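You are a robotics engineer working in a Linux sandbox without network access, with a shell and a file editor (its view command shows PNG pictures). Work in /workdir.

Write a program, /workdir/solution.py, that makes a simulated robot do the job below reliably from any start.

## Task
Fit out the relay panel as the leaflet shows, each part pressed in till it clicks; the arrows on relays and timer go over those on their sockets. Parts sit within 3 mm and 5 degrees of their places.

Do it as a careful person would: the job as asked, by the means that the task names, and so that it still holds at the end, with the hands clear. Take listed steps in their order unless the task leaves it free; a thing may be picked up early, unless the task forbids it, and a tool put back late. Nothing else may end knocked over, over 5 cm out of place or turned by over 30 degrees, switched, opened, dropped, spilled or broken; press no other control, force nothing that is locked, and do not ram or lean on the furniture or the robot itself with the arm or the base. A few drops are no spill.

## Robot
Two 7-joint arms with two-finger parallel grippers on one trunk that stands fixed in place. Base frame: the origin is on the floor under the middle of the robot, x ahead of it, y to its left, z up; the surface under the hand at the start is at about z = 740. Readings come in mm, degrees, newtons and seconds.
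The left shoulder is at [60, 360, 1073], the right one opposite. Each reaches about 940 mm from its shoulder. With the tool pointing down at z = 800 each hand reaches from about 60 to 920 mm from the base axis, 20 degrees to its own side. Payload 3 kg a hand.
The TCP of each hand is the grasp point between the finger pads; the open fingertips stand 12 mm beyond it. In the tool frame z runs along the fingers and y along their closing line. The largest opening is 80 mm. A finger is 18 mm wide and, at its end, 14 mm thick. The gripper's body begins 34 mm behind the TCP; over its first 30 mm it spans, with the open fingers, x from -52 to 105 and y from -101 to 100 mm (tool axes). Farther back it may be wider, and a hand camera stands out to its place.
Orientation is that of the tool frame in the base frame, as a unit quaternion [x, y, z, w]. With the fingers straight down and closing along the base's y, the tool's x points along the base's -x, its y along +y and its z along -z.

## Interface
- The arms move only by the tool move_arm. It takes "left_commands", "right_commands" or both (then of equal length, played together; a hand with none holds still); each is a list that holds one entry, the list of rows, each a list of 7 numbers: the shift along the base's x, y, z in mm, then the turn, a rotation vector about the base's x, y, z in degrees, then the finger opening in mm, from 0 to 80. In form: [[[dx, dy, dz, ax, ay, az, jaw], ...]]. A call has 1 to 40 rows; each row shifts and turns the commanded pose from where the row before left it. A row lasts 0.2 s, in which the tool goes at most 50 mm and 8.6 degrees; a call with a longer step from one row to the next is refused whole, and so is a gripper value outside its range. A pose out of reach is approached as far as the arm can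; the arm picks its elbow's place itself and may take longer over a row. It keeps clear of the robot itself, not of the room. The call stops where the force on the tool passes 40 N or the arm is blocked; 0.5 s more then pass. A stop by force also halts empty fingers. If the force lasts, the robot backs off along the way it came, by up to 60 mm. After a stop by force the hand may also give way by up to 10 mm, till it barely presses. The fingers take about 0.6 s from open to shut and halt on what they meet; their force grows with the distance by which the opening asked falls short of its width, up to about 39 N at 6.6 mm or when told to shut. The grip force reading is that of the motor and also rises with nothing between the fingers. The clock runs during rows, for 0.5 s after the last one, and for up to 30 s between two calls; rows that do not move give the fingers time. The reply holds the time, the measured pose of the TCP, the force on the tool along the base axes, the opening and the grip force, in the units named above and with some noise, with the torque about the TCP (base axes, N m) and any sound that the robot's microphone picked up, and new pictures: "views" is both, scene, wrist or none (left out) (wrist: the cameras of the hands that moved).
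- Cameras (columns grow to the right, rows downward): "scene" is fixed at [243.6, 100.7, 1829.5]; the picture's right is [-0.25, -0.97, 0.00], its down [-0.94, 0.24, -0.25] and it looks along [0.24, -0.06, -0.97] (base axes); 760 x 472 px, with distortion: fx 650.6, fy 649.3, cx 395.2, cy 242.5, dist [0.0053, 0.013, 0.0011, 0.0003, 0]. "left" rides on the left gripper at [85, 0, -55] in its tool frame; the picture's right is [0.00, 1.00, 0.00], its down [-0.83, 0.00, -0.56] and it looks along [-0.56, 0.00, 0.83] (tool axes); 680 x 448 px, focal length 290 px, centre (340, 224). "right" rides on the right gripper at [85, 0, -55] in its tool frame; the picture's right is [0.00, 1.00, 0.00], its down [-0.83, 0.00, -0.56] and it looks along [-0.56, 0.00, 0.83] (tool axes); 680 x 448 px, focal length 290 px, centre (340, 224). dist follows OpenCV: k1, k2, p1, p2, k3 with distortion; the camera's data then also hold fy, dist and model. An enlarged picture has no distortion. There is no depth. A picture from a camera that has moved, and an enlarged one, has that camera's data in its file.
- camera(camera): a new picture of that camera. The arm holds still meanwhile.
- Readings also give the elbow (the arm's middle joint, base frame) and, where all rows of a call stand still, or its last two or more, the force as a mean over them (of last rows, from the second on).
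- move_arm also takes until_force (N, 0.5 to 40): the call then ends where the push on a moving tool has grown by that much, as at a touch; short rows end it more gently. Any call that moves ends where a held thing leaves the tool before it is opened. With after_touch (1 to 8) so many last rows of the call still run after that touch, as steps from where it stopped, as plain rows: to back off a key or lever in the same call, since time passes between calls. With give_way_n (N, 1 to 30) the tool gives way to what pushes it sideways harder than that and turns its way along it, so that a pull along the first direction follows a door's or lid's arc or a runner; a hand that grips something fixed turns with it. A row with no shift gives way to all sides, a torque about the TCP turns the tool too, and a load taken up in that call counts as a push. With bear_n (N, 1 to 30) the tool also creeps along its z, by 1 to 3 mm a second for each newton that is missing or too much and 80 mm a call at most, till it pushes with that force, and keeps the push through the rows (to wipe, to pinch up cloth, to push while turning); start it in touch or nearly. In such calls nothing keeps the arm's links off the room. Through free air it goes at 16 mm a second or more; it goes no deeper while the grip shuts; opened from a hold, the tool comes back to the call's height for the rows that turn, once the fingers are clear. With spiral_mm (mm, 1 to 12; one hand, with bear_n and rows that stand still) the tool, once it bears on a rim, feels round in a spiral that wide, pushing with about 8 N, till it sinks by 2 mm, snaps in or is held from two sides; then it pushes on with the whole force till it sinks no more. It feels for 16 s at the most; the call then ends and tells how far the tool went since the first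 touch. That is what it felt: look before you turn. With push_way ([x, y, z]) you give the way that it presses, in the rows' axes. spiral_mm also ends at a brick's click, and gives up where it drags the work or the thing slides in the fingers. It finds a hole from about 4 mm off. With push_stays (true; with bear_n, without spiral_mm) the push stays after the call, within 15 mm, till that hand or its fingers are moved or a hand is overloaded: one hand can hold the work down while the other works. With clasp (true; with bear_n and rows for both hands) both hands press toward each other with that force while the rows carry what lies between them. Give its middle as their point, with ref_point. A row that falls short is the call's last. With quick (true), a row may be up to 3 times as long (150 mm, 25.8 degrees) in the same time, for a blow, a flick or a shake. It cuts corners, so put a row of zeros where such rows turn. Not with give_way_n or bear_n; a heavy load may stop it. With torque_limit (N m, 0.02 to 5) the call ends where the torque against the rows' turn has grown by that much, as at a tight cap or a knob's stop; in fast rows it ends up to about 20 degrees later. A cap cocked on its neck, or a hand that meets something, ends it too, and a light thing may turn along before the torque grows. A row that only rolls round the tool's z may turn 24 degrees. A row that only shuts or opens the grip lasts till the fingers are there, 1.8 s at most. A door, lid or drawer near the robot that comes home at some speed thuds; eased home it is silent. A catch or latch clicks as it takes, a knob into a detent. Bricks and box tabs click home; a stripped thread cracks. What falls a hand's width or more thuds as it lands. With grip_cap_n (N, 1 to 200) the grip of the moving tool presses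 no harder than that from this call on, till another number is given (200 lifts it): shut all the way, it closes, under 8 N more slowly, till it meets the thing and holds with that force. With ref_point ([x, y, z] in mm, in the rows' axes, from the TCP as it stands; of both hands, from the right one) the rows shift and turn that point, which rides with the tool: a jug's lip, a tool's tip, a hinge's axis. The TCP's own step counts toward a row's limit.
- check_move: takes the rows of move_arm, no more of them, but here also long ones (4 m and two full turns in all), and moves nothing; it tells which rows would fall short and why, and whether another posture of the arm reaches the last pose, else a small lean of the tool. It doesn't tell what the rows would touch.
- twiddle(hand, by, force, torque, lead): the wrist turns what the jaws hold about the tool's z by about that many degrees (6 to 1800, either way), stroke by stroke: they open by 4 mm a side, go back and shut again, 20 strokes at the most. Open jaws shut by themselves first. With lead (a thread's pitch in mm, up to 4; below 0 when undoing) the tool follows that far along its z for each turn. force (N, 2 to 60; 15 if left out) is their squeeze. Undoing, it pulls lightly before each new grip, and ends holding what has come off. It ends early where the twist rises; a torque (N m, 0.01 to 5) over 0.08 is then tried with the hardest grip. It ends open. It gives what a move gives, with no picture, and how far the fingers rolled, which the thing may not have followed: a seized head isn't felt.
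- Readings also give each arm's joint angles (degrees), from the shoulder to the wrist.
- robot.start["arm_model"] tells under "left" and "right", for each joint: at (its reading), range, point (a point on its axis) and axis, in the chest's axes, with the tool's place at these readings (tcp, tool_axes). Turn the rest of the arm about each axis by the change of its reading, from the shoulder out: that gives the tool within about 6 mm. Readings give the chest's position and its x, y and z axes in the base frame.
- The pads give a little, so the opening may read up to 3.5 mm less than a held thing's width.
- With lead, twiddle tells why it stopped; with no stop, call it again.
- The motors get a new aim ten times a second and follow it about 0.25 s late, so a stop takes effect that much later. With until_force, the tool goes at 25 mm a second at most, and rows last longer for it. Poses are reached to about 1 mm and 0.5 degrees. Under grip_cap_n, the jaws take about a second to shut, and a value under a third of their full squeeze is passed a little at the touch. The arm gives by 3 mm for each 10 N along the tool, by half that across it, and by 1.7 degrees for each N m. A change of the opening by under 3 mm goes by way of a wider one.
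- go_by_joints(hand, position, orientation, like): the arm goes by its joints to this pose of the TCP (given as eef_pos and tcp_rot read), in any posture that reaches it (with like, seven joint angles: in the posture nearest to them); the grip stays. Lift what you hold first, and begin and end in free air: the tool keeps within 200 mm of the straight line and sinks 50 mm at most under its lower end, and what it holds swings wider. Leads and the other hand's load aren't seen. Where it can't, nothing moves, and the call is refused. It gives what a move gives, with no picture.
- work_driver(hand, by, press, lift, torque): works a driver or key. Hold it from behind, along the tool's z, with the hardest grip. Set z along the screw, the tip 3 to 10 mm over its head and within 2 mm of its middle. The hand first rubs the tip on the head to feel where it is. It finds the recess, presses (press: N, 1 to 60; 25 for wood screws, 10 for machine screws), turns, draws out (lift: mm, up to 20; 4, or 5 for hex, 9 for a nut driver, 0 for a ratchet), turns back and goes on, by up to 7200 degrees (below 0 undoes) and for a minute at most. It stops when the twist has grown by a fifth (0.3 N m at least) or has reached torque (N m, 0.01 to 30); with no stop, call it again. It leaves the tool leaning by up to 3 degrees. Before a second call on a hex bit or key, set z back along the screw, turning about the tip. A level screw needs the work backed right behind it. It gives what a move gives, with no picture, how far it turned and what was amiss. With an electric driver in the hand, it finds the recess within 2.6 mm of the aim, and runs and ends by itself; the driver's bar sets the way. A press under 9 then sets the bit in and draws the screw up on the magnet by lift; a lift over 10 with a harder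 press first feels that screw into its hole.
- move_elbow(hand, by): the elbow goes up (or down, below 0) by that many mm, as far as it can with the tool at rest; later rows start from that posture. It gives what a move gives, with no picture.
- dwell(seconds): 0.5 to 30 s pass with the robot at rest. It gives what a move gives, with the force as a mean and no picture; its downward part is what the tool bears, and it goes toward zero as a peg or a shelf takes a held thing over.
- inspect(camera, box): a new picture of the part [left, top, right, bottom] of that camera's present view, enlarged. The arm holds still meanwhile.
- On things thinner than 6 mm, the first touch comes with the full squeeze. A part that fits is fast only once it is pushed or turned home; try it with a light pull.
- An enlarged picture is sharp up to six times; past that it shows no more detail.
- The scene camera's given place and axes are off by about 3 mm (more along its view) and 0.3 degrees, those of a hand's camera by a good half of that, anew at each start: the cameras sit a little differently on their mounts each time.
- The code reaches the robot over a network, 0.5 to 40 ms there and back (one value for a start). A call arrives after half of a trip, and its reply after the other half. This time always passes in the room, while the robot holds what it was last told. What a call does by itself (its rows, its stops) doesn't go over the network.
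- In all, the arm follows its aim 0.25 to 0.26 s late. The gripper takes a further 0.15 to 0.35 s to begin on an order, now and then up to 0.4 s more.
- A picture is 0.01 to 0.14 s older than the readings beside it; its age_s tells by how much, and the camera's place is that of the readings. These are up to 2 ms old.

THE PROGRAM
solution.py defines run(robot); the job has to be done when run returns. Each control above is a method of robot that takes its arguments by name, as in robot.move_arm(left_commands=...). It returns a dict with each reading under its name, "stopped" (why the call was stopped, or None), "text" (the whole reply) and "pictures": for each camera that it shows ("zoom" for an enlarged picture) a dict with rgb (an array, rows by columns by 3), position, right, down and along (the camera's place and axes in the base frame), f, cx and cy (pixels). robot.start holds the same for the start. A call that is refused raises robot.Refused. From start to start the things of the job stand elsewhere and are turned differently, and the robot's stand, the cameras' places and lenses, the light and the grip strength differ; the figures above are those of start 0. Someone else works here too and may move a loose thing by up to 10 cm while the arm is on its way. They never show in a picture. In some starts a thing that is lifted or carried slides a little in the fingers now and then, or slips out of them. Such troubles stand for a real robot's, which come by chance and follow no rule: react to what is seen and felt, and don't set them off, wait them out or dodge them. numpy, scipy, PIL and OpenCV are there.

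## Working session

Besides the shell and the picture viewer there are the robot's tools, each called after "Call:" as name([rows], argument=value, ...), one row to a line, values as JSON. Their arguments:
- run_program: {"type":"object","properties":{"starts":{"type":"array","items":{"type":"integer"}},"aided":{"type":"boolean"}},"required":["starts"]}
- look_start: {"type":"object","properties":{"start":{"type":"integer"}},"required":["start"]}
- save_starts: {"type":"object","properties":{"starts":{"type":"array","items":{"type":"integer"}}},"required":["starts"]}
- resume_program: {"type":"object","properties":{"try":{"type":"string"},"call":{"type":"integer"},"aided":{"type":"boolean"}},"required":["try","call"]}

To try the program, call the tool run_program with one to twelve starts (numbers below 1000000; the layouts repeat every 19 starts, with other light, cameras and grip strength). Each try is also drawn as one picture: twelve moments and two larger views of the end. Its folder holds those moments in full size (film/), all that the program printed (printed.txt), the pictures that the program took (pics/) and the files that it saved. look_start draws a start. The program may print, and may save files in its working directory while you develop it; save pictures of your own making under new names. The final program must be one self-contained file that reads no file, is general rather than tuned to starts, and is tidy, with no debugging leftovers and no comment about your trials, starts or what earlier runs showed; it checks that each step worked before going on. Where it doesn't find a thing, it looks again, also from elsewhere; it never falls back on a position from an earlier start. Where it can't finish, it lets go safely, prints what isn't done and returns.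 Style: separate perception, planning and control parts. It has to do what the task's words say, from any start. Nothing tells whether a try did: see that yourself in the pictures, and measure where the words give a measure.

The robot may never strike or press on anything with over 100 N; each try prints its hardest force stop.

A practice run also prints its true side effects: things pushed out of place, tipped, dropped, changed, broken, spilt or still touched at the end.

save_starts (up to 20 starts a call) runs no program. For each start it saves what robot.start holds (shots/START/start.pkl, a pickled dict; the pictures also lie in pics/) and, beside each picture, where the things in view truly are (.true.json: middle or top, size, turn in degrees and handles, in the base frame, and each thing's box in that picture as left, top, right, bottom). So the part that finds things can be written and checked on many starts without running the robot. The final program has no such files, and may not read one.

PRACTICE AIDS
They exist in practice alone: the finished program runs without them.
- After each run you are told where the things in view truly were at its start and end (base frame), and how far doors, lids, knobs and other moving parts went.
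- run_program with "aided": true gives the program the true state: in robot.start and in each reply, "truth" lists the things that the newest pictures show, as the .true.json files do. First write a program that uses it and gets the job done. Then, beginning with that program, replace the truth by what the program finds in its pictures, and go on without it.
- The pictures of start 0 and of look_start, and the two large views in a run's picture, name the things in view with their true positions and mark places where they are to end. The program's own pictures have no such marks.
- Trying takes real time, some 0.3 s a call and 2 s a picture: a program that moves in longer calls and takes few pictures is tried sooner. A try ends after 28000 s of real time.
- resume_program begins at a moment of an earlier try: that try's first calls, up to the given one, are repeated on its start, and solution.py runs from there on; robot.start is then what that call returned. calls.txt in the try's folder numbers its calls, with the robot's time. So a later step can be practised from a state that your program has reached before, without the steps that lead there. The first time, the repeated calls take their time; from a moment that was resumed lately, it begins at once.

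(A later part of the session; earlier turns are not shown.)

```bash
cd /workdir; cat src/p0_head.py src/p1_geometry.py src/p2a_shapes.py src/p2b_things.py
```

```text
"""Fits out the relay panel: fuses, cover, relays, timer and plugs, in the leaflet's order.

Lengths are in mm, angles in degrees, forces in newtons. A pose is a 4 x 4 matrix.
The parts of this file: geometry, models of the things, perception, planning, control, the job.
"""
import contextlib
import functools
import itertools
from dataclasses import dataclass, field

import cv2
import numpy as np
from scipy.spatial.transform import Rotation


class Trouble(Exception):
    """A step did not work out."""
# ======================================================================================
# Geometry
# ======================================================================================

X, Y, Z = np.eye(3)


def shift(x=0.0, y=0.0, z=0.0):
    pose = np.eye(4)
    pose[:3, 3] = x, y, z
    return pose


def turn(axis, degrees=1.0):
    """The pose turned by the rotation vector axis * degrees."""
    pose = np.eye(4)
    pose[:3, :3] = Rotation.from_rotvec(np.multiply(axis, degrees), degrees=True).as_matrix()
    return pose


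def inverse(pose):
    return np.linalg.inv(pose)


def carry(pose, points):
    return np.asarray(points) @ pose[:3, :3].T + pose[:3, 3]


def unit(vectors):
    return vectors / (np.linalg.norm(vectors, axis=-1, keepdims=True) + 1e-12)


def dot(a, b):
    return np.sum(a * b, axis=-1)


def angle_between(a, b):
    return np.degrees(np.arccos(np.clip(dot(unit(a), unit(b)), -1, 1)))


def wrap(degrees):
    return (degrees + 180.0) % 360.0 - 180.0


def heading(vector):
    return np.degrees(np.arctan2(vector[1], vector[0]))


def step_between(a, b):
    """Shift and rotation vector, in base axes, that take pose a to pose b."""
    rotation = Rotation.from_matrix(b[:3, :3] @ a[:3, :3].T)
    return np.r_[b[:3, 3] - a[:3, 3], rotation.as_rotvec(degrees=True)]


def stepped(pose, step):
    """The pose shifted, and turned about its own origin, by a step in base axes."""
    result = turn(step[3:]) @ pose
    result[:3, 3] = pose[:3, 3] + step[:3]
    return result


def gap_between(a, b):
    """Distance and angle between two poses."""
    step = step_between(a, b)
    return np.linalg.norm(step[:3]), np.linalg.norm(step[3:])


def placed(pose, position):
    return shift(*(position - pose[:3, 3])) @ pose


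def levelled(pose):
    """The pose turned the least way that makes one of its axes vertical."""
    k = np.argmax(np.abs(pose[2, :3]))
    up = pose[:3, k] * np.sign(pose[2, k])
    return stepped(pose, np.r_[0, 0, 0, unit(np.cross(up, Z)) * angle_between(up, Z)])


def grid(*ranges):
    return np.stack(np.meshgrid(*ranges, indexing="ij"), -1).reshape(-1, len(ranges))
# ======================================================================================
# Models: solids, their edges and their colours
# ======================================================================================

LABELS = UNKNOWN, MAT, WOOD, BROWN, DARK, GREY, WHITE, RED, ORANGE, AMBER, BLUE, GREEN, SMOKY = range(13)


def paint(scores, other=-0.4):
    """How much each colour label speaks for or against a surface."""
    scores = {UNKNOWN: 0.0, MAT: -1.0, WOOD: -1.0, **scores}
    return np.array([scores.get(label, other) for label in LABELS], np.float32)


def rectangle(half_x, half_y, radius=0.0):
    """Outline, anticlockwise, with rounded corners."""
    arc = np.radians([0, 30, 60, 90] if radius else [45])
    signs = [(1, 1), (-1, 1), (-1, -1), (1, -1)]
    return np.array([[sx * (half_x - radius) + radius * np.cos(a + k * np.pi / 2),
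                      sy * (half_y - radius) + radius * np.sin(a + k * np.pi / 2)]
                     for k, (sx, sy) in enumerate(signs) for a in arc])


def circle(radius, sides=24):
    angles = np.arange(sides) * 2 * np.pi / sides
    return radius * np.c_[np.cos(angles), np.sin(angles)] / np.cos(np.pi / sides) ** 0.5


def keyed(half_x, half_y, chamfer):
    """Outline of a plug's nose or header: a rectangle with its two front corners cut off."""
    side = [[half_x - chamfer, -half_y], [half_x, chamfer - half_y], [half_x, half_y]]
    return np.r_[side, np.multiply(side[::-1], [-1, 1])]


class Prism:
    """A convex outline drawn out along the z of its frame; of no height, it is a printed mark."""

    def __init__(self, outline, heights, frame=np.eye(4), colour=None):
        self.outline, self.heights, self.frame, self.colour = outline, heights, frame, colour
        count = len(outline)
        following = np.roll(np.arange(count), -1)
        bottom, top = (carry(frame, np.c_[outline, np.full(count, z)]) for z in heights)
        up = np.tile(frame[:3, 2], (count, 1))
        sides = unit(np.cross(top[following] - top, up))
        self.solid = heights[1] > heights[0]
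        self.corners = np.r_[bottom, top]
        self.middle = self.corners.mean(axis=0)
        self.radius = np.linalg.norm(self.corners - self.middle, axis=1).max()
        self.normals = np.r_[sides, up[:1], -up[:1]]
        self.offsets = np.sum(self.normals * np.r_[top, top[:1], bottom[:1]], axis=1)
        # An edge is its start, its end, and the normals of the faces to its left and right.
        self.edges = np.stack([top, top[following], up, sides if self.solid else up], 1)
        if self.solid:
            self.edges = np.r_[self.edges,
                               np.stack([bottom, bottom[following], sides, -up], 1),
                               np.stack([bottom, top, np.roll(sides, 1, 0), sides], 1)]

    def holds(self, points, margin=0.0):
        return np.all(points @ self.normals.T < self.offsets + margin, axis=-1)

    def patches(self, spacing):
        """Points spread over the surface, each with its normal scaled by the area it stands for."""
        def spread(low, high, least=1):
            count = max(least, round((high - low) / spacing))
            return low + (np.arange(count) + 0.5) * (high - low) / count

        low, high = self.heights
        cap = grid(*map(spread, self.outline.min(axis=0), self.outline.max(axis=0)))
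        cap = cap[self.holds(carry(self.frame, np.c_[cap, np.full(len(cap), high)]), 0.01)]
        area = cv2.contourArea(self.outline.astype(np.float32)) / len(cap) * self.frame[:3, 2]
        points, normals = [np.c_[cap, np.full(len(cap), high)]], [np.tile(area, (len(cap), 1))]
        if self.solid:
            ring = np.r_[self.outline, self.outline[:1]]
            way = np.r_[0, np.cumsum(np.linalg.norm(np.diff(ring, axis=0), axis=1))]
            along, z = grid(spread(0, way[-1], 8), spread(low, high)).T
            points += [np.c_[cap, np.full(len(cap), low)],
                       np.c_[np.interp(along, way, ring[:, 0]), np.interp(along, way, ring[:, 1]), z]]
            normals += [-normals[0],
                        self.normals[np.searchsorted(way, along) - 1] * way[-1] * (high - low) / len(z)]
        return carry(self.frame, np.concatenate(points)), np.concatenate(normals)


def block(x, y, z, colour=None):
    """A box from its ranges along the three axes."""
    return Prism(rectangle(np.ptp(x) / 2, np.ptp(y) / 2), z, shift(np.mean(x), np.mean(y)), colour)


def centred(half_x, half_y, z, x=0.0, y=0.0, colour=None):
    return Prism(rectangle(half_x, half_y), z, shift(x, y), colour)


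def mark(outline, frame, colour=None):
    return Prism(outline, (0.0, 0.0), frame, colour)


class Coat:
    """The coloured patches of the outside of some prisms."""

    def __init__(self, prisms, spacing):
        points, normals, colours = [], [], []
        for prism in prisms:
            if prism.colour is not None:
                spots, areas = prism.patches(spacing)
                covers = [p for p in prisms if p is not prism and p.colour is not None
                          and (prism.solid and (p.solid or p.heights == (0.0, 0.0)))]
                bare = ~np.any([p.holds(spots + 0.05 * unit(areas), 0.0 if p.solid else 0.1)
                                for p in covers] + [np.zeros(len(spots))], axis=0)
                points.append(spots[bare])
                normals.append(areas[bare])
                colours.append(np.tile(prism.colour, (bare.sum(), 1)))
        self.points, self.normals, self.colours = (
            np.concatenate(values).astype(np.float32) for values in (points, normals, colours))


class Shape:
    """The edges of some prisms, sampled for fitting to pictures."""

    def __init__(self, prisms, spacing):
        self.solids = [prism for prism in prisms if prism.solid]
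        edges = np.concatenate([prism.edges for prism in prisms])
        spans = edges[:, 1] - edges[:, 0]
        lengths = np.linalg.norm(spans, axis=1)
        counts = np.maximum(1, np.round(lengths / spacing)).astype(int)
        self.edge = np.repeat(np.arange(len(edges)), counts)
        fraction = np.concatenate([(np.arange(n) + 0.5) / n for n in counts])
        self.points = edges[self.edge, 0] + fraction[:, None] * spans[self.edge]
        self.tangents = unit(spans)[self.edge]
        self.weights = (lengths / counts / spacing)[self.edge]
        self.left, self.right = edges[self.edge, 2], edges[self.edge, 3]
        fold = np.sum(self.left * self.right, axis=1)
        self.sharp = (fold < 0.75) | (fold > 0.9999)

    def seen_from(self, eye):
        """Which samples show as edges to an eye at this point of the shape's frame."""
        rays = unit(eye - self.points)
        left, right = np.sum(rays * self.left, axis=1), np.sum(rays * self.right, axis=1)
        outline = (left > 0) != (right > 0)
        shown = outline | (self.sharp & (np.minimum(left, right) > 0.15))
        shown[shown] = ~hidden(self.solids, self.points[shown], eye)
        return shown


def passage(solid, origins, directions):
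    """Where rays enter and leave a convex solid, as multiples of their directions."""
    slope = solid.normals @ directions.T + 1e-9
    crossing = (solid.offsets[:, None] - solid.normals @ origins.T) / slope
    return (np.where(slope < 0, crossing, -np.inf).max(axis=0),
            np.where(slope > 0, crossing, np.inf).min(axis=0))


def hidden(solids, points, eye):
    """Which points have a solid between them and the eye."""
    result = np.zeros(len(points), bool)
    rays, distances = unit(points - eye), np.linalg.norm(points - eye, axis=1)
    for solid in solids:
        toward = solid.middle - eye
        near = np.flatnonzero(toward @ toward - (rays @ toward) ** 2 < solid.radius ** 2)
        if len(near):
            enter, leave = passage(solid, eye[None], rays[near])
            result[near] |= np.minimum(leave, distances[near]) - np.maximum(enter, 0) > 0.8
    return result
# ======================================================================================
# Models: the things of the job and the gripper
# ======================================================================================

TABLE = 740.0

PALE = paint({WHITE: 1, GREY: 0.6, SMOKY: 0, DARK: -0.7})
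BLACK = paint({DARK: 1, GREY: 0.2, SMOKY: 0, BROWN: 0.2})
METAL = paint({WHITE: 0.7, GREY: 0.7, SMOKY: 0, DARK: 0, BROWN: 0, WOOD: -0.4, MAT: -0.6})
SMOKE = paint({SMOKY: 1, GREY: 0.7, WHITE: 0.3, DARK: 0.3, BROWN: 0.1, WOOD: -0.6, MAT: -0.7})
PRINT = paint({WHITE: 1, GREY: 0.8, WOOD: -0.3}, other=0.3)
TIMBER = paint({WOOD: 1}, other=0.0)
BRASS = paint({AMBER: 1, ORANGE: 1, BROWN: 0.5, WOOD: 0.3, RED: 0.1})
RED_BAND = paint({RED: 4, ORANGE: 0, MAT: -2, WOOD: -2}, other=-1.5)
AMBER_CASE = paint({AMBER: 1, ORANGE: 0.4, BROWN: 0.3, WOOD: -0.5, DARK: -0.2, GREY: -0.2})
BLUE_CASE = paint({BLUE: 1})
GREEN_CASE = paint({GREEN: 1})
ORANGE_CASE = paint({ORANGE: 1, AMBER: 0.1, RED: 0.1})

ALONG_X, FACING_FRONT = turn(Y, 90), turn(X, 90)
UPRIGHT = np.eye(4)
HALF_TURNS = [UPRIGHT, turn(Z, 180)]
QUARTER_TURNS = [turn(Z, 90 * k) for k in range(4)]
ANY_FACE_DOWN = [UPRIGHT] + [turn(X, 90) @ quarter for quarter in QUARTER_TURNS] + [turn(X, 180)]


@dataclass
class Hold:
    """A way for the fingers to take a part."""

    across: np.ndarray  # the line along which they close
    width: float
    spots: list  # where the pads may bear, the best first
    setbacks: tuple  # how far behind such a spot the TCP may be, the best first
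    cost: float = 0.0


@dataclass(eq=False)
class Kind:
    """What is known of a sort of thing. Arrows and screws face the -y of its frame."""

    name: str
    prisms: list  # as it looks
    key: np.ndarray  # the colour to look for
    grain: float  # spacing of its coloured patches
    bulk: list = None  # the room that it takes
    rests: list = field(default_factory=lambda: [UPRIGHT])
    lookalikes: list = field(default_factory=lambda: [UPRIGHT])  # turns that keep its outline
    symmetries: list = field(default_factory=lambda: [UPRIGHT])  # turns that change nothing
    holds: list = ()
    entry: float = 0.0  # the way from its first touch to its seat
    flat: bool = False  # other things may lie on it
    yaws: range = range(0, 360, 15)  # the turns to try in a search

    def __post_init__(self):
        self.bulk = self.bulk or [prism for prism in self.prisms if prism.solid]
        self.corners = np.concatenate([solid.corners for solid in self.bulk])
        self.radius = np.linalg.norm(self.corners, axis=1).max()
        self.skin = np.concatenate([self.corners] + [solid.patches(self.grain)[0] for solid in self.bulk])
        self.coat = Coat(self.prisms, self.grain)
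        self.shape = Shape(self.prisms, np.clip(self.grain / 4, 1.5, 6.0))
        self.liked = (self.coat.colours > 0).any(axis=0)

    def height_at_rest(self, pose):
        """How far its origin lies above its lowest point."""
        return -np.min(self.corners @ pose[2, :3])

    def tipped(self):
        """Poses between standing on its head and lying, from which it settles on its side if let go."""
        poses = [turn(X, 22.5) @ rest for rest in self.rests[1:5]]
        return [pose for pose in poses if self.height_at_rest(turn(X, 12) @ pose) > self.height_at_rest(pose)]


@dataclass(eq=False)
class Thing:
    kind: Kind
    pose: np.ndarray

    @property
    def position(self):
        return self.pose[:3, 3]

    def top_at(self, places):
        """The height of its upper surface over some places; minus infinity beside it."""
        back = inverse(self.pose)
        origins = carry(back, np.c_[places[:, :2], np.zeros(len(places))])
        tops = np.full(len(places), -np.inf)
        for solid in self.kind.bulk:
            offsets = origins - solid.middle
            near = np.flatnonzero(np.sum(offsets ** 2, axis=1) - (offsets @ back[:3, 2]) ** 2 < solid.radius ** 2)
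            enter, leave = passage(solid, origins[near], back[None, :3, 2])
            tops[near] = np.maximum(tops[near], np.where(enter < leave, leave, -np.inf))
        return tops


def arrow(z):
    return mark(np.array([[0, -16.3], [4.1, -11], [-4.1, -11]]), shift(z=z), PALE)


def make_fuse():
    pieces = [(7.05, (-25.4, -14.6), METAL), (6.85, (-14.6, -3.1), PALE), (6.85, (-3.1, 3.1), RED_BAND),
              (6.85, (3.1, 14.6), PALE), (7.05, (14.6, 25.4), METAL)]
    along = [(x, 0, 0) for x in (0, 4, -4, 10, -10, 15, -15, 20, -20)]
    across = [(0, y, 0) for y in (0, 3, -3, 6, -6)]
    return Kind("fuse", [Prism(circle(r), x, ALONG_X, colour) for r, x, colour in pieces], RED_BAND, 4.0,
                bulk=[Prism(circle(7.1, 12), (-25.5, 25.5), ALONG_X)], symmetries=HALF_TURNS,
                holds=[Hold(Y, 13.7, along, (6.5, 8.5, 10.0)), Hold(X, 51.0, across, (6.5, 10.0))],
                entry=7.0)


def make_cover():
    prisms = [centred(36.9, 51.9, (-25.4, 8.7), colour=SMOKE),
              Prism(rectangle(6.8, 21.9, 2), (8.7, 25.5), colour=3 * BLACK)]
    handle, walls = [(0, y, 17) for y in (0, 8, -8)], [(0, y, -12) for y in (0, 22, -22, 38, -38)]
    return Kind("fuse cover", prisms, SMOKE, 12.0, rests=ANY_FACE_DOWN, lookalikes=QUARTER_TURNS[:2],
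                symmetries=HALF_TURNS, entry=6.5,
                holds=[Hold(X, 13.6, handle, (5.0, 7.0, 9.0, 12.0)),
                       Hold(Y, 43.8, handle[:1], (5.0, 7.0, 9.0, 12.0), 8.0),
                       Hold(X, 73.8, walls, (0.0, 5.0), 14.0)])


def make_plug_in(name, colour, foot, top, extras):
    """A relay or the timer: a square case on a black base with eight pins."""
    base = foot + 13.4
    case = [Prism(rectangle(16.9, 16.9, 2), (base + 5.2, top), colour=colour),
            Prism(rectangle(16.8, 16.8, 2), (base, base + 5.2), colour=BLACK)]
    bulk = [centred(17, 17, (base, top)), Prism(circle(10, 8), (foot, base))]
    spots = [(0, 0, top - depth) for depth in (14, 20, 28)]
    holds = [Hold(axis, 34.0, spots, (4.0, 10.0)) for axis in (X, Y)]
    holds += [Hold(axis, 34.0, spots[1:], (16.0, 20.0), 6.0) for axis in (X, Y)]
    holds.append(Hold(Z, -2 * foot, [(0, 0, 0)], (2.0, 6.0), 6.0))
    return Kind(name, case + [arrow(top)] + extras, colour, 7.0, bulk + [e for e in extras if e.solid],
                ANY_FACE_DOWN, QUARTER_TURNS + [shift(z=base + top) @ turn(X, 180)], holds=holds, entry=13.5)


def make_plug(name, colour, poles):
    half = 3.8 * poles + 0.85
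    places = 7.6 * (np.arange(poles) - (poles - 1) / 2)
    prisms = [centred(half, 7.45, (-5.4, 14.5), colour=colour),
              Prism(keyed(half - 1.8, 4.5, 3.5), (-14.3, -5.4), colour=colour)]
    hole = paint({DARK: 1, GREY: 1, SMOKY: 1, WHITE: 0.3, MAT: 0, WOOD: 0}, other=0.0)
    prisms += [mark(rectangle(2.5, 3, 1), shift(x, 1.5, 14.5), hole) for x in places]
    prisms += [mark(circle(2.4, 12), shift(x, -7.45, 5) @ FACING_FRONT, hole) for x in places]
    turns = [turn(Y, 90 * k) @ half_turn for k in range(4) for half_turn in HALF_TURNS]
    return Kind(name, prisms, colour, 4.5, rests=ANY_FACE_DOWN, lookalikes=turns, entry=9.5,
                holds=[Hold(Y, 15.0, [(0, 0, 6)], (7.0, 9.0, 11.0)),
                       Hold(X, 2 * half, [(0, 0, 6), (0, 0, 2)], (7.0, 9.0, 11.0)),
                       Hold(X, 2 * half, [(0, 0, 3.5)], (14.0, 15.5), 8.0),
                       Hold(Z, 28.8, [(0, 0, 0), (7, 0, 0), (-7, 0, 0)], (7.0, 10.0), 7.0)])


FUSE, COVER = make_fuse(), make_cover()
RELAY = make_plug_in("relay", AMBER_CASE, -31.4, 31.5,
                     [mark(rectangle(12.2, 7.1), shift(0, 3.9, 31.5), PALE)])
TIMER = make_plug_in("timer", BLUE_CASE, -33.7, 29.5,
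                     [mark(circle(11.5), shift(0, 3, 29.5), PALE),
                      Prism(circle(6.5), (29.5, 33.6), shift(0, 3), BLACK)])
GREEN_PLUG = make_plug("green plug", GREEN_CASE, 4)
ORANGE_PLUG = make_plug("orange plug", ORANGE_CASE, 3)


@dataclass(eq=False)
class Slot:
    """Where a part belongs, in the panel's frame."""

    name: str
    kind: Kind
    seat: np.ndarray


LEAFLET_STEPS = [
    [Slot(f"{row} fuse", FUSE, shift(-96, y, 33)) for row, y in [("middle", 0), ("back", 33), ("front", -33)]],
    [Slot("fuse cover", COVER, shift(-96, 0, 39.3))],
    [Slot(f"relay {name}", RELAY, shift(x, y, 47))
     for name, x, y in [("K1", -10, 34), ("K2", 54, 34), ("K3", -10, -34)]],
    [Slot("timer", TIMER, shift(54, -34, 49.3))],
    [Slot("green plug X1", GREEN_PLUG, shift(116, 30, 28.3)),
     Slot("orange plug X2", ORANGE_PLUG, shift(116, -30, 28.3))]]
SLOTS = [slot for step in LEAFLET_STEPS for slot in step]


def make_panel():
    plate = 6.6
    solids = [Prism(rectangle(145, 75, 3), (0, plate), colour=PALE),
              centred(37.7, 52.7, (plate, 12.6), -96, 0, BLACK),
              centred(33.5, 48.4, (12.6, 18.3), -96, 0, BLACK)]
    details, room = [], []
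    for y, side in itertools.product((-33, 0, 33), (-1, 1)):
        details += [centred(4.6, 1.1, (18.3, 36.4), -96 + 20 * side, y + cheek) for cheek in (-9.1, 9.1)]
        details.append(centred(1.1, 4.7, (18.3, 34.6), -96 + 27.6 * side, y))
        room.append(centred(6.8, 10.2, (18.3, 38), -96 + 22 * side, y, BRASS))
    for x, y in itertools.product((-10, 54), (-34, 34)):
        colour, middle = PALE if x > 0 > y else BLACK, shift(x, y)
        solids += [centred(22.8, 28, (plate, 13.9), x, y, colour),
                   Prism(circle(16), (13.9, 27.6), middle, colour)]
        details += [mark(circle(1.8, 8), middle @ turn(Z, 22.5 + 45 * k) @ shift(8.8, 0, 27.6))
                    for k in range(8)]
        details += [mark(rectangle(4, 4.2), middle @ shift(dx, dy, 15.9))
                    for dx in (-16.5, -5.5, 5.5, 16.5) for dy in (-22.6, 22.6)]
        room += [centred(22.8, 5.5, (13.9, 20), x, y + dy, METAL) for dy in (-22.6, 22.6)]
    for y, half, colour in [(30, 16.9, 3 * GREEN_CASE), (-30, 13.1, 3 * ORANGE_CASE)]:
        solids += [centred(half + 5.7, 8.3, (plate, 11.6), 116, y, colour),
                   Prism(keyed(half, 7.2, 4.4), (11.6, 21.6), shift(116, y), colour)]
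        details.append(mark(keyed(half - 1.7, 5.5, 3.6), shift(116, y, 21.6)))
    wires = paint({RED: 1, ORANGE: 1, AMBER: 1, BROWN: 1, DARK: 1})
    room += [centred(8, 56, (plate, 12), x, 0, wires) for x in (-46, 22, 88)]
    return Kind("panel", solids + details, METAL, 12.0, solids + room, lookalikes=HALF_TURNS, flat=True)


def make_board(name, holders):
    return Kind(name, [centred(100, 115, (0, 10), colour=TIMBER)] + holders, TIMBER, 14.0,
                lookalikes=QUARTER_TURNS, flat=True)


PANEL = make_panel()
BOARDS = [
    make_board("fuse board", [centred(4.1, 10.3, (10, 20), x, y) for x in (32, 72) for y in (57, -5, -67)]),
    make_board("relay board",
               [Prism(circle(16.5), (10, 24), shift(x, y)) for x, y in [(-62, 60), (-62, -10), (-62, -78), (8, 50)]]
               + [Prism(rectangle(half, 8.5), (10, 19.5), shift(30, y) @ turn(Z, yaw))
                  for half, y, yaw in [(18.3, -15.5, -9), (14.5, -75.3, 15)]])]
LEAFLET = Kind("leaflet", [Prism(np.array([[-96.5, 0], [96.5, 0], [96.5, 265]]), (-210, 210),
                                 turn(Z, 90) @ turn(X, 90), PRINT)], PRINT, 22.0, yaws=range(-160, -10, 10))


FINGERTIP = 12.0  # beyond the TCP


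def finger_blocks(opening, closed=None):
    """Pad, shank and root of both fingers in the tool's frame, and the room they close through."""
    outer, inner = opening / 2, (opening if closed is None else closed) / 2
    return [block((-half, half), sorted([side * (inner + near), side * (outer + far)]), z)
            for side in (1, -1)
            for half, near, far, z in [(9, 0, 14, (-8, FINGERTIP)), (10, 7, 20, (-15, -8)),
                                       (11, 10, 26, (-36, -15))]]


GRIPPER_BODY = [
    centred(19, 101, (-60, -35)), centred(28, 60, (-105, -35)), centred(26, 101, (-105, -60)),
    block((-52.5, -27), (-16, 16), (-84, -47.5)),
    Prism(np.array([[28, -100], [88, -86], [108, -72], [91, -51.5], [28, -80]]), (-15, 15), turn(X, 90)),
    Prism(circle(85, 12), (-140, -112)), Prism(circle(55, 12), (-270, -140))]
```

```bash
cd /workdir; cat src/p3a_view.py src/p3b_search.py src/p3c_edges.py
```

```text
# ======================================================================================
# Perception: pictures
# ======================================================================================

HAND_CAMERA = np.array([[0.0, -0.8267, -0.5626, 85.0],
                        [1.0, 0.0, 0.0, 0.0],
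                        [0.0, -0.5626, 0.8267, -55.0],
                        [0.0, 0.0, 0.0, 1.0]])

# Each hue as a stretch in the plane of log(red / green) and log(blue / green), less the mat's.
HUES = {MAT: [(0, 0), (0.08, 0.02)], GREY: [(0.24, 0.14), (0.33, 0.06)],
        WOOD: [(0.39, -0.08), (0.42, -0.13)], RED: [(0.75, 0.06), (1.6, 0.05)],
        ORANGE: [(0.76, -0.25), (1.05, -0.95)], AMBER: [(0.5, -0.32), (0.75, -1.6)],
        BLUE: [(0.1, 0.42), (-0.4, 0.75)], GREEN: [(-0.2, -0.3), (-1.1, -0.6)]}
HUE_STEP, HUE_CELLS = 0.02, 200


def hue_chart():
    """The nearest hue for each cell of that plane."""
    steps = (np.arange(HUE_CELLS) - HUE_CELLS // 2 + 0.5) * HUE_STEP
    cells, distances = grid(steps, steps), []
    for start, end in np.array(list(HUES.values())):
        along = np.clip((cells - start) @ (end - start) / np.sum((end - start) ** 2), 0, 1)
        distances.append(np.linalg.norm(cells - start - along[:, None] * (end - start), axis=1))
    return np.array(list(HUES), np.uint8)[np.argmin(distances, axis=0)].reshape(HUE_CELLS, HUE_CELLS)


HUE_CHART = hue_chart()


def mat_tone(pictures):
    """The colour of the table's green mat in one camera's pictures, as logarithms."""
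    tones = np.log(np.concatenate([p["rgb"][::5, ::5].reshape(-1, 3) for p in pictures]) + 4.0)
    red, green, blue = tones.T
    greenish = tones[(green - red > 0.14) & (green - blue > 0.0) & (green > 3.7)]
    if len(greenish) < 0.02 * len(tones):
        raise Trouble("the table is not in view")
    return np.median(greenish - greenish[:, 1:2], axis=0) + np.median(greenish[:, 1])


def colour_labels(rgb, tone):
    red, green, blue = cv2.split(np.log(cv2.GaussianBlur(rgb, (0, 0), 0.7) + 4) - tone.astype(np.float32))
    rows, columns = (np.clip((channel - green) / HUE_STEP + HUE_CELLS // 2, 0, HUE_CELLS - 1).astype(int)
                     for channel in (red, blue))
    labels = HUE_CHART[rows, columns]
    light = np.maximum(green, np.maximum(red - 0.3, blue - 0.12))
    labels[(labels == GREY) & (blue - red > -0.125) & (light > -0.8) & (light < 0.15)] = SMOKY
    labels[(labels == GREY) & (light > 0.0)] = WHITE
    labels[(labels == WOOD) & (light < -0.25)] = BROWN
    dull = (labels == GREY) | (labels == BROWN) | (labels == MAT)
    labels[dull & (light < np.where(labels == GREY, -0.8, -1.1)) | (light < -1.7)] = DARK
    return labels


def sample(image, u, v):
    """Values of an image between its pixels; u and v are arrays of two dimensions."""
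    return cv2.remap(image, u.astype(np.float32), v.astype(np.float32), cv2.INTER_LINEAR,
                     borderMode=cv2.BORDER_REPLICATE)


def screened(points, eye, things):
    """Which points lie behind one of the things."""
    result = np.zeros(len(points), bool)
    for thing in things:
        back = inverse(thing.pose)
        result |= hidden(thing.kind.bulk, carry(back, points), carry(back, eye))
    return result


class View:
    """A hand camera's picture, with where the camera and the fingers were."""

    def __init__(self, picture, opening, tone, mount=np.eye(4)):
        rgb = np.asarray(picture["rgb"], np.float32)
        self.size = np.array(rgb.shape[1::-1])
        self.focal = float(picture["f"])
        self.centre = np.array([picture["cx"], picture["cy"]]) - 0.5
        axes = np.array([picture["right"], picture["down"], picture["along"]]).T
        self.nominal = shift(*picture["position"])
        self.nominal[:3, :3] = Rotation.from_matrix(axes).as_matrix()
        self.pose = self.nominal @ mount
        self.tool = self.nominal @ inverse(HAND_CAMERA)
        self.fingers = finger_blocks(opening)
        self.shades = np.log(cv2.GaussianBlur(rgb, (0, 0), 1.0) + 25)
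        self.labels = colour_labels(rgb, tone)
        for solid in self.fingers:
            self.labels[self.silhouette(solid, self.tool, 2.0)] = UNKNOWN
        self.labels[[0, -1]] = self.labels[:, [0, -1]] = UNKNOWN

    @property
    def eye(self):
        return self.pose[:3, 3]

    def project(self, points):
        """Pixels and depths of points of the base frame."""
        local = (points - self.eye) @ self.pose[:3, :3]
        depth = np.maximum(local[..., 2], 1.0)
        return self.centre + self.focal * local[..., :2] / depth[..., None], depth

    def on_table(self, pixels):
        """Where the rays through pixels meet the table's plane."""
        rays = np.c_[(pixels - self.centre) / self.focal, np.ones(len(pixels))] @ self.pose[:3, :3].T
        return self.eye + rays * ((TABLE - self.eye[2]) / np.minimum(rays[:, 2], -1e-3))[:, None]

    def contains(self, pixels, border=0.0):
        return np.all((pixels >= border) & (pixels <= self.size - 1 - border), axis=-1)

    def look_up(self, image, pixels):
        columns, rows = (np.clip(pixels[..., k] + 0.5, 0, self.size[k] - 1).astype(np.int32) for k in (0, 1))
        return image[rows, columns]

    def silhouette(self, solid, pose, margin):
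        """The rows and columns of the pixels that a solid covers, with a margin in mm."""
        pixels, depth = self.project(carry(pose, solid.corners))
        rim = margin * self.focal / max(np.median(depth), 60.0)
        low, high = (np.clip(edge, 0, self.size).astype(int)
                     for edge in (pixels.min(axis=0) - rim, pixels.max(axis=0) + rim + 1))
        canvas = np.zeros((high - low)[::-1], np.uint8)
        if canvas.size:
            hull = cv2.convexHull(np.clip(np.rint(pixels - low), -3e4, 3e4).astype(np.int32))
            cv2.fillConvexPoly(canvas, hull, 1)
            cv2.polylines(canvas, [hull], True, 1, max(1, round(2 * rim)))
        rows, columns = np.nonzero(canvas)
        return rows + low[1], columns + low[0]

    def blocked(self, points, things):
        """Which points lie behind a finger or one of the things."""
        back = inverse(self.tool)
        return hidden(self.fingers, carry(back, points), carry(back, self.eye)) | screened(points, self.eye, things)
# ======================================================================================
# Perception: rough poses from colours
# ======================================================================================

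class Plan:
    """A grid over the table's plane."""

    LOW, HIGH = np.array([150.0, -810.0]), np.array([1200.0, 810.0])

    def __init__(self, cell):
        self.cell = cell
        self.shape = tuple(np.ceil((self.HIGH - self.LOW) / cell).astype(int))

    def index(self, points):
        return tuple(np.clip((points[..., k] - self.LOW[k]) / self.cell + 0.5, 0, self.shape[k] - 1).astype(np.int32)
                     for k in (0, 1))

    def place(self, index):
        return self.LOW + self.cell * np.asarray(index)

    def filled(self, outline):
        canvas = np.zeros(self.shape, np.uint8)
        return cv2.fillConvexPoly(canvas, np.stack(self.index(outline)[::-1], 1), 1)

    def spread(self, view, image, height):
        """An image of a view as it falls on the level plane at this height."""
        corner = np.r_[self.LOW, height] - view.eye
        to_camera = view.pose[:3, :3].T @ np.c_[self.cell * Y, self.cell * X, corner]
        lens = np.array([[view.focal, 0, view.centre[0]], [0, view.focal, view.centre[1]], [0, 0, 1]])
        return cv2.warpPerspective(image, lens @ to_camera, self.shape[::-1], flags=cv2.WARP_INVERSE_MAP)


SURVEY_PLAN = Plan(3.0)
FARTHEST_PART = 1000.0  # no hand could fetch one from beyond this x


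def table_outline(views):
    """The convex outline of the green mat."""
    green, other = (sum(SURVEY_PLAN.spread(view, test(view.labels).astype(np.float32), TABLE) for view in views)
                    for test in (lambda labels: labels == MAT, lambda labels: labels > MAT))
    mat = cv2.morphologyEx((green > 0.5 * other + 0.5).astype(np.uint8), cv2.MORPH_OPEN, np.ones((5, 5)))
    count, patches, stats, _ = cv2.connectedComponentsWithStats(mat)
    if count < 2:
        raise Trouble("the table is not in view")
    areas = stats[1:, cv2.CC_STAT_AREA]
    cells = np.argwhere(np.isin(patches, 1 + np.flatnonzero(areas > 0.1 * areas.max())))
    return SURVEY_PLAN.place(cv2.convexHull(cells.astype(np.int32))[:, 0])


class Evidence:
    """What some views say of one kind of thing, once the known things are explained away."""

    def __init__(self, kind, views, known, table=None):
        self.kind, self.views, self.known = kind, views, list(known)
        self.table = np.ones(SURVEY_PLAN.shape, np.uint8) if table is None else SURVEY_PLAN.filled(table)
        self.chance = np.random.default_rng(len(views))
        self.labels = [view.labels.copy() for view in views]
        for view, labels in zip(views, self.labels):
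            pixels = grid(*(np.arange(2, size, 4) for size in view.size[::-1]))[:, ::-1]
            beyond = 1 - self.table[SURVEY_PLAN.index(view.on_table(pixels))].reshape(-1, (view.size[0] + 1) // 4)
            beyond = cv2.dilate(cv2.resize(beyond, tuple(view.size)), np.ones((5, 5)))
            labels[beyond > 0] = UNKNOWN
        for thing in known:
            self.explain(thing)

    def explain(self, thing):
        for solid in thing.kind.bulk:
            if not thing.kind.flat:
                covered = np.array(LABELS) > WOOD
                covered[[RED, BLUE, GREEN]] = thing.kind.liked[[RED, BLUE, GREEN]]
            else:
                covered = ((TIMBER if solid.colour is None else solid.colour) > 0) & self.kind.liked
            if covered.any():
                for view, labels in zip(self.views, self.labels):
                    where = view.silhouette(solid, thing.pose, 2.0)
                    labels[where] = np.where(covered[labels[where]], UNKNOWN, labels[where])

    def seed(self, tried):
        """The place, apart from those tried, where the kind's colour gathers most; None if none."""
        heights = np.array([8.0, 20.0, 32.0, 46.0, 62.0] if self.kind.holds else [12.0])
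        blur = 3.0 if self.kind is FUSE else min(0.3 * self.kind.radius, 50.0)
        key = np.maximum(self.kind.key / self.kind.key.max(), -0.3 * (self.kind is not FUSE))
        images = [np.dstack([key[labels], labels != UNKNOWN]).astype(np.float32) for labels in self.labels]
        layers = []
        for height in heights:
            total = np.zeros((*SURVEY_PLAN.shape, 2), np.float32)
            for view, image in zip(self.views, images):
                total += SURVEY_PLAN.spread(view, image, TABLE + height)
            layers.append(cv2.GaussianBlur(total[..., 0] / (total[..., 1] + 1), (0, 0), blur / SURVEY_PLAN.cell))
        strength = np.max(layers, axis=0) * self.table
        strength[round((FARTHEST_PART - Plan.LOW[0]) / SURVEY_PLAN.cell):] *= not self.kind.holds
        for place in tried:
            cell = np.array(SURVEY_PLAN.index(place))[::-1]
            cv2.circle(strength, cell, int((15 + 2 * blur) / SURVEY_PLAN.cell), 0, -1)
        if strength.max() < 0.04:
            return None
        peak = np.unravel_index(np.argmax(strength), strength.shape)
        return np.r_[SURVEY_PLAN.place(peak), TABLE + heights[np.argmax([layer[peak] for layer in layers])]]

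    def weigh(self, poses):
        """For each pose, the area that agrees with it less the area that does not, and the area seen."""
        coat, poses = self.kind.coat, np.asarray(poses)
        rotations, origins = poses[:, :3, :3], poses[:, :3, 3]
        patch, lever = np.arange(len(coat.points)), np.sum(coat.normals * coat.points, axis=1)
        agreed, seen = np.zeros(len(poses)), np.zeros(len(poses))
        for view, labels in zip(self.views, self.labels):
            middle, distance = view.project(origins.mean(axis=0))
            if not view.contains(middle, -view.focal * self.kind.radius / distance):
                continue
            eyes = np.einsum("nji,nj->ni", rotations, view.eye - origins).astype(np.float32)
            axes = (view.pose[:3, :3].T @ rotations).astype(np.float32)
            x, y, depth = np.moveaxis(axes @ coat.points.T - axes @ eyes[:, :, None], 1, 0)
            depth = np.maximum(depth, 20)
            found = view.look_up(labels, np.stack([x, y], -1) * (view.focal / depth)[..., None] + view.centre)
            area = np.maximum(eyes @ coat.normals.T - lever, 0) * (found != UNKNOWN)
            area *= np.sum((origins.mean(axis=0) - view.eye) ** 2) / (x * x + y * y + depth * depth) ** 1.5
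            agreed += np.sum(area * coat.colours[patch, found], axis=1)
            seen += area @ coat.colours.max(axis=1)
        return agreed, seen

    def shows(self, pose):
        """Whether the views would show enough of the thing at this pose to judge by."""
        return self.weigh([pose])[1][0] > 0.6 * self.kind.radius ** 2

    def agreement(self, pose):
        """From -1 to 1: how well the colours bear a pose out; near 0 where little of it shows."""
        agreed, seen = self.weigh([pose])
        return agreed[0] / (seen[0] + 0.1 * self.kind.radius ** 2)

    def climb(self, poses, spread, rounds=12, tries=12):
        """The best pose reached from any of these by random steps that shrink."""
        poses = np.array(poses)
        for size in np.geomspace(1.0, 0.12, rounds):
            shape = len(poses), tries, 6
            steps = size * np.array(spread) * self.chance.normal(size=shape) * (self.chance.random(shape) < 0.6)
            steps[:, 0] = 0
            variants = np.repeat(poses[:, None], tries, axis=1)
            turns = Rotation.from_rotvec(steps[..., 3:].reshape(-1, 3), degrees=True).as_matrix()
            variants[..., :3, :3] = turns.reshape(-1, tries, 3, 3) @ variants[..., :3, :3]
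            variants[..., :3, 3] += steps[..., :3]
            merits = self.weigh(variants.reshape(-1, 4, 4))[0].reshape(-1, tries)
            order = np.argsort(-merits.max(axis=1))[:max(3, int(0.75 * len(poses)))]
            poses = variants[order, merits[order].argmax(axis=1)]
        return poses[0]

    def search(self, seed, rest):
        """The pose near a seed that the colours favour for a thing that rests in this way."""
        kind = self.kind
        stride, rise = 0.2 * kind.radius, 4.0 * bool(kind.holds)
        floors = [TABLE, TABLE + 10, TABLE + 25] if kind.holds else [TABLE]
        starts = [shift(*seed[:2], floor + kind.height_at_rest(rest)) @ turn(Z, yaw) @ rest
                  for floor in floors for yaw in kind.yaws]
        middle = self.climb(starts[::5], [stride, stride, rise, 0, 0, 20], 6)[:3, 3]
        starts = np.array([placed(start, middle) for start in starts[:len(kind.yaws)]])
        starts = starts[np.argsort(-self.weigh(starts)[0])[:12]]
        return self.climb(starts, [stride / 2, stride / 2, rise, 0, 0, 8])
# ======================================================================================
# Perception: fine poses from edges
# ======================================================================================

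class EdgeMatch:
    """The edges that a view shows near those of a shape at a given pose."""

    CANDIDATES = 4

    def __init__(self, view, shape, pose, reach, others=()):
        self.view = view
        index = np.flatnonzero(shape.seen_from(carry(inverse(pose), view.eye)))
        points = carry(pose, shape.points[index])
        usable = view.contains(view.project(points)[0], 4) & ~view.blocked(points, others)
        self.index, points = index[usable], points[usable]
        self.points = shape.points[self.index]
        self.pixels, depth = view.project(points)
        self.scale = view.focal / depth
        tangents = view.project(points + shape.tangents[self.index] @ pose[:3, :3].T)[0] - self.pixels
        self.across = unit(tangents) @ [[0, 1], [-1, 0]]
        self.weights = shape.weights[self.index] * np.linalg.norm(tangents, axis=1) / self.scale
        self.offsets = self.strengths = np.zeros((len(points), self.CANDIDATES))
        if len(points):
            self.search(int(np.ceil(reach * np.median(self.scale))) + 3, shape.edge[self.index])

    def search(self, half, edge):
        """Keeps the strongest steps of colour on a line across each sample."""
        line = self.pixels[:, None] + np.arange(-half, half + 1)[:, None] * self.across[:, None]
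        profile = sample(self.view.shades, line[..., 0], line[..., 1])
        slope = profile[:, 2:] - profile[:, :-2]
        same_edge = (edge[1:] == edge[:-1])[:, None, None]
        previous = np.r_[slope[:1], np.where(same_edge, slope[:-1], slope[1:])]
        following = np.r_[np.where(same_edge, slope[1:], slope[:-1]), slope[-1:]]
        step = np.linalg.norm(0.5 * slope + 0.25 * (previous + following), axis=2)
        before, middle, after = step[:, :-2], step[:, 1:-1], step[:, 2:]
        peaks = np.where((middle > before) & (middle >= after), middle, 0)
        places = np.arange(2 - half, half - 1) + 0.5 * (after - before) / np.maximum(
            2 * middle - before - after, 1e-6) * (peaks > 0)
        best = np.argsort(-peaks, axis=1)[:, :self.CANDIDATES]
        peaks = np.take_along_axis(peaks, best, 1)
        self.offsets = np.take_along_axis(places, best, 1)
        self.strengths = peaks ** 2 / (peaks ** 2 + 0.1 ** 2)

    def displacement(self, pose):
        """How far, in pixels, the samples lie across their edges with the shape at this pose."""
        return np.sum((self.view.project(carry(pose, self.points))[0] - self.pixels) * self.across, 1)

    def pull(self, displacement, width):
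        """The shift in mm that the picture asks of each sample, and how well it is supported."""
        misses = self.offsets - displacement[:, None]
        spread = np.maximum(width * self.scale, 0.8)[:, None]
        affinity = self.strengths * np.exp(-0.5 * (misses / spread) ** 2)
        total = affinity.sum(axis=1)
        return (affinity * misses).sum(axis=1) / (total + 1e-9) / self.scale, total / (total + 0.25)


def align(matches, arrange, stiffness, widths, slack=None):
    """Finds the parameters for which the edges agree; arrange(parameters) gives the shape's pose.

    Each parameter is drawn toward slack (zero if left out) with its stiffness.
    """
    count = len(stiffness)
    slack = np.zeros(count) if slack is None else slack
    columns = []
    for nudge in 0.05 * np.eye(count):
        pose = arrange(nudge)
        columns.append([match.displacement(pose) / 0.05 for match in matches])
    jacobians = [np.stack(column, 1) for column in zip(*columns)]
    parameters = np.zeros(count)
    for width in np.repeat(widths, 3):
        normal, right = np.diag(stiffness), stiffness * (slack - parameters)
        for match, jacobian in zip(matches, jacobians):
            wanted, support = match.pull(jacobian @ parameters, width)
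            metric = jacobian / match.scale[:, None]
            weighted = metric * (support * match.weights)[:, None]
            normal, right = normal + weighted.T @ metric, right + weighted.T @ wanted
        parameters = parameters + np.linalg.solve(normal, right)
    return parameters


def edge_support(matches, pose, width=0.4):
    """The share of the shape's visible edges that the pictures confirm."""
    found = sum(np.sum(m.pull(m.displacement(pose), width)[1] * m.weights) for m in matches)
    return found / (0.8 * sum(m.weights.sum() for m in matches) + 4.0)


FREE = np.eye(6)
ON_TABLE, UP_OR_DOWN = FREE[[0, 1, 5]], FREE[[2]]


def fit_edges(views, shape, pose, reach=3.0, freedom=FREE, others=(), stiffness=0.02):
    """Refines a pose along the given steps (rows of freedom). Gives it and its edge support."""
    start = pose
    while True:
        matches = [EdgeMatch(view, shape, pose, 1.5 * reach, others) for view in views]
        widths = np.maximum(reach * np.array([0.6, 0.42, 0.3]), 0.25)
        slack = np.linalg.pinv(freedom.T) @ step_between(pose, start)
        change = align(matches, lambda p, pose=pose: stepped(pose, p @ freedom),
                       np.full(len(freedom), stiffness), widths, slack)
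        pose = stepped(pose, change @ freedom)
        if reach < 1.0:
            return pose, edge_support(matches, pose)
        reach *= 0.5


def fit_mount(views, shape, pose, others=()):
    """Finds how the camera sits on its mount from views of a shape that lies on the table."""
    mount = np.eye(4)
    for reach in (5.0, 3.0, 1.5, 0.8):
        def arrange(parameters, mount=mount, pose=pose):
            for view in views:
                view.pose = view.nominal @ stepped(mount, parameters[:6])
            return stepped(pose, parameters[6:] @ ON_TABLE)

        matches = [EdgeMatch(view, shape, arrange(np.zeros(9)), 1.5 * reach, others) for view in views]
        slack = np.r_[step_between(mount, np.eye(4)), np.zeros(3)]
        change = align(matches, arrange, np.array([0.3] * 3 + [30.0] * 3 + [0.01] * 3),
                       np.maximum(reach * np.array([0.6, 0.42, 0.3]), 0.25), slack)
        mount, pose = stepped(mount, change[:6]), arrange(change)
    return mount, pose, edge_support(matches, pose)
```

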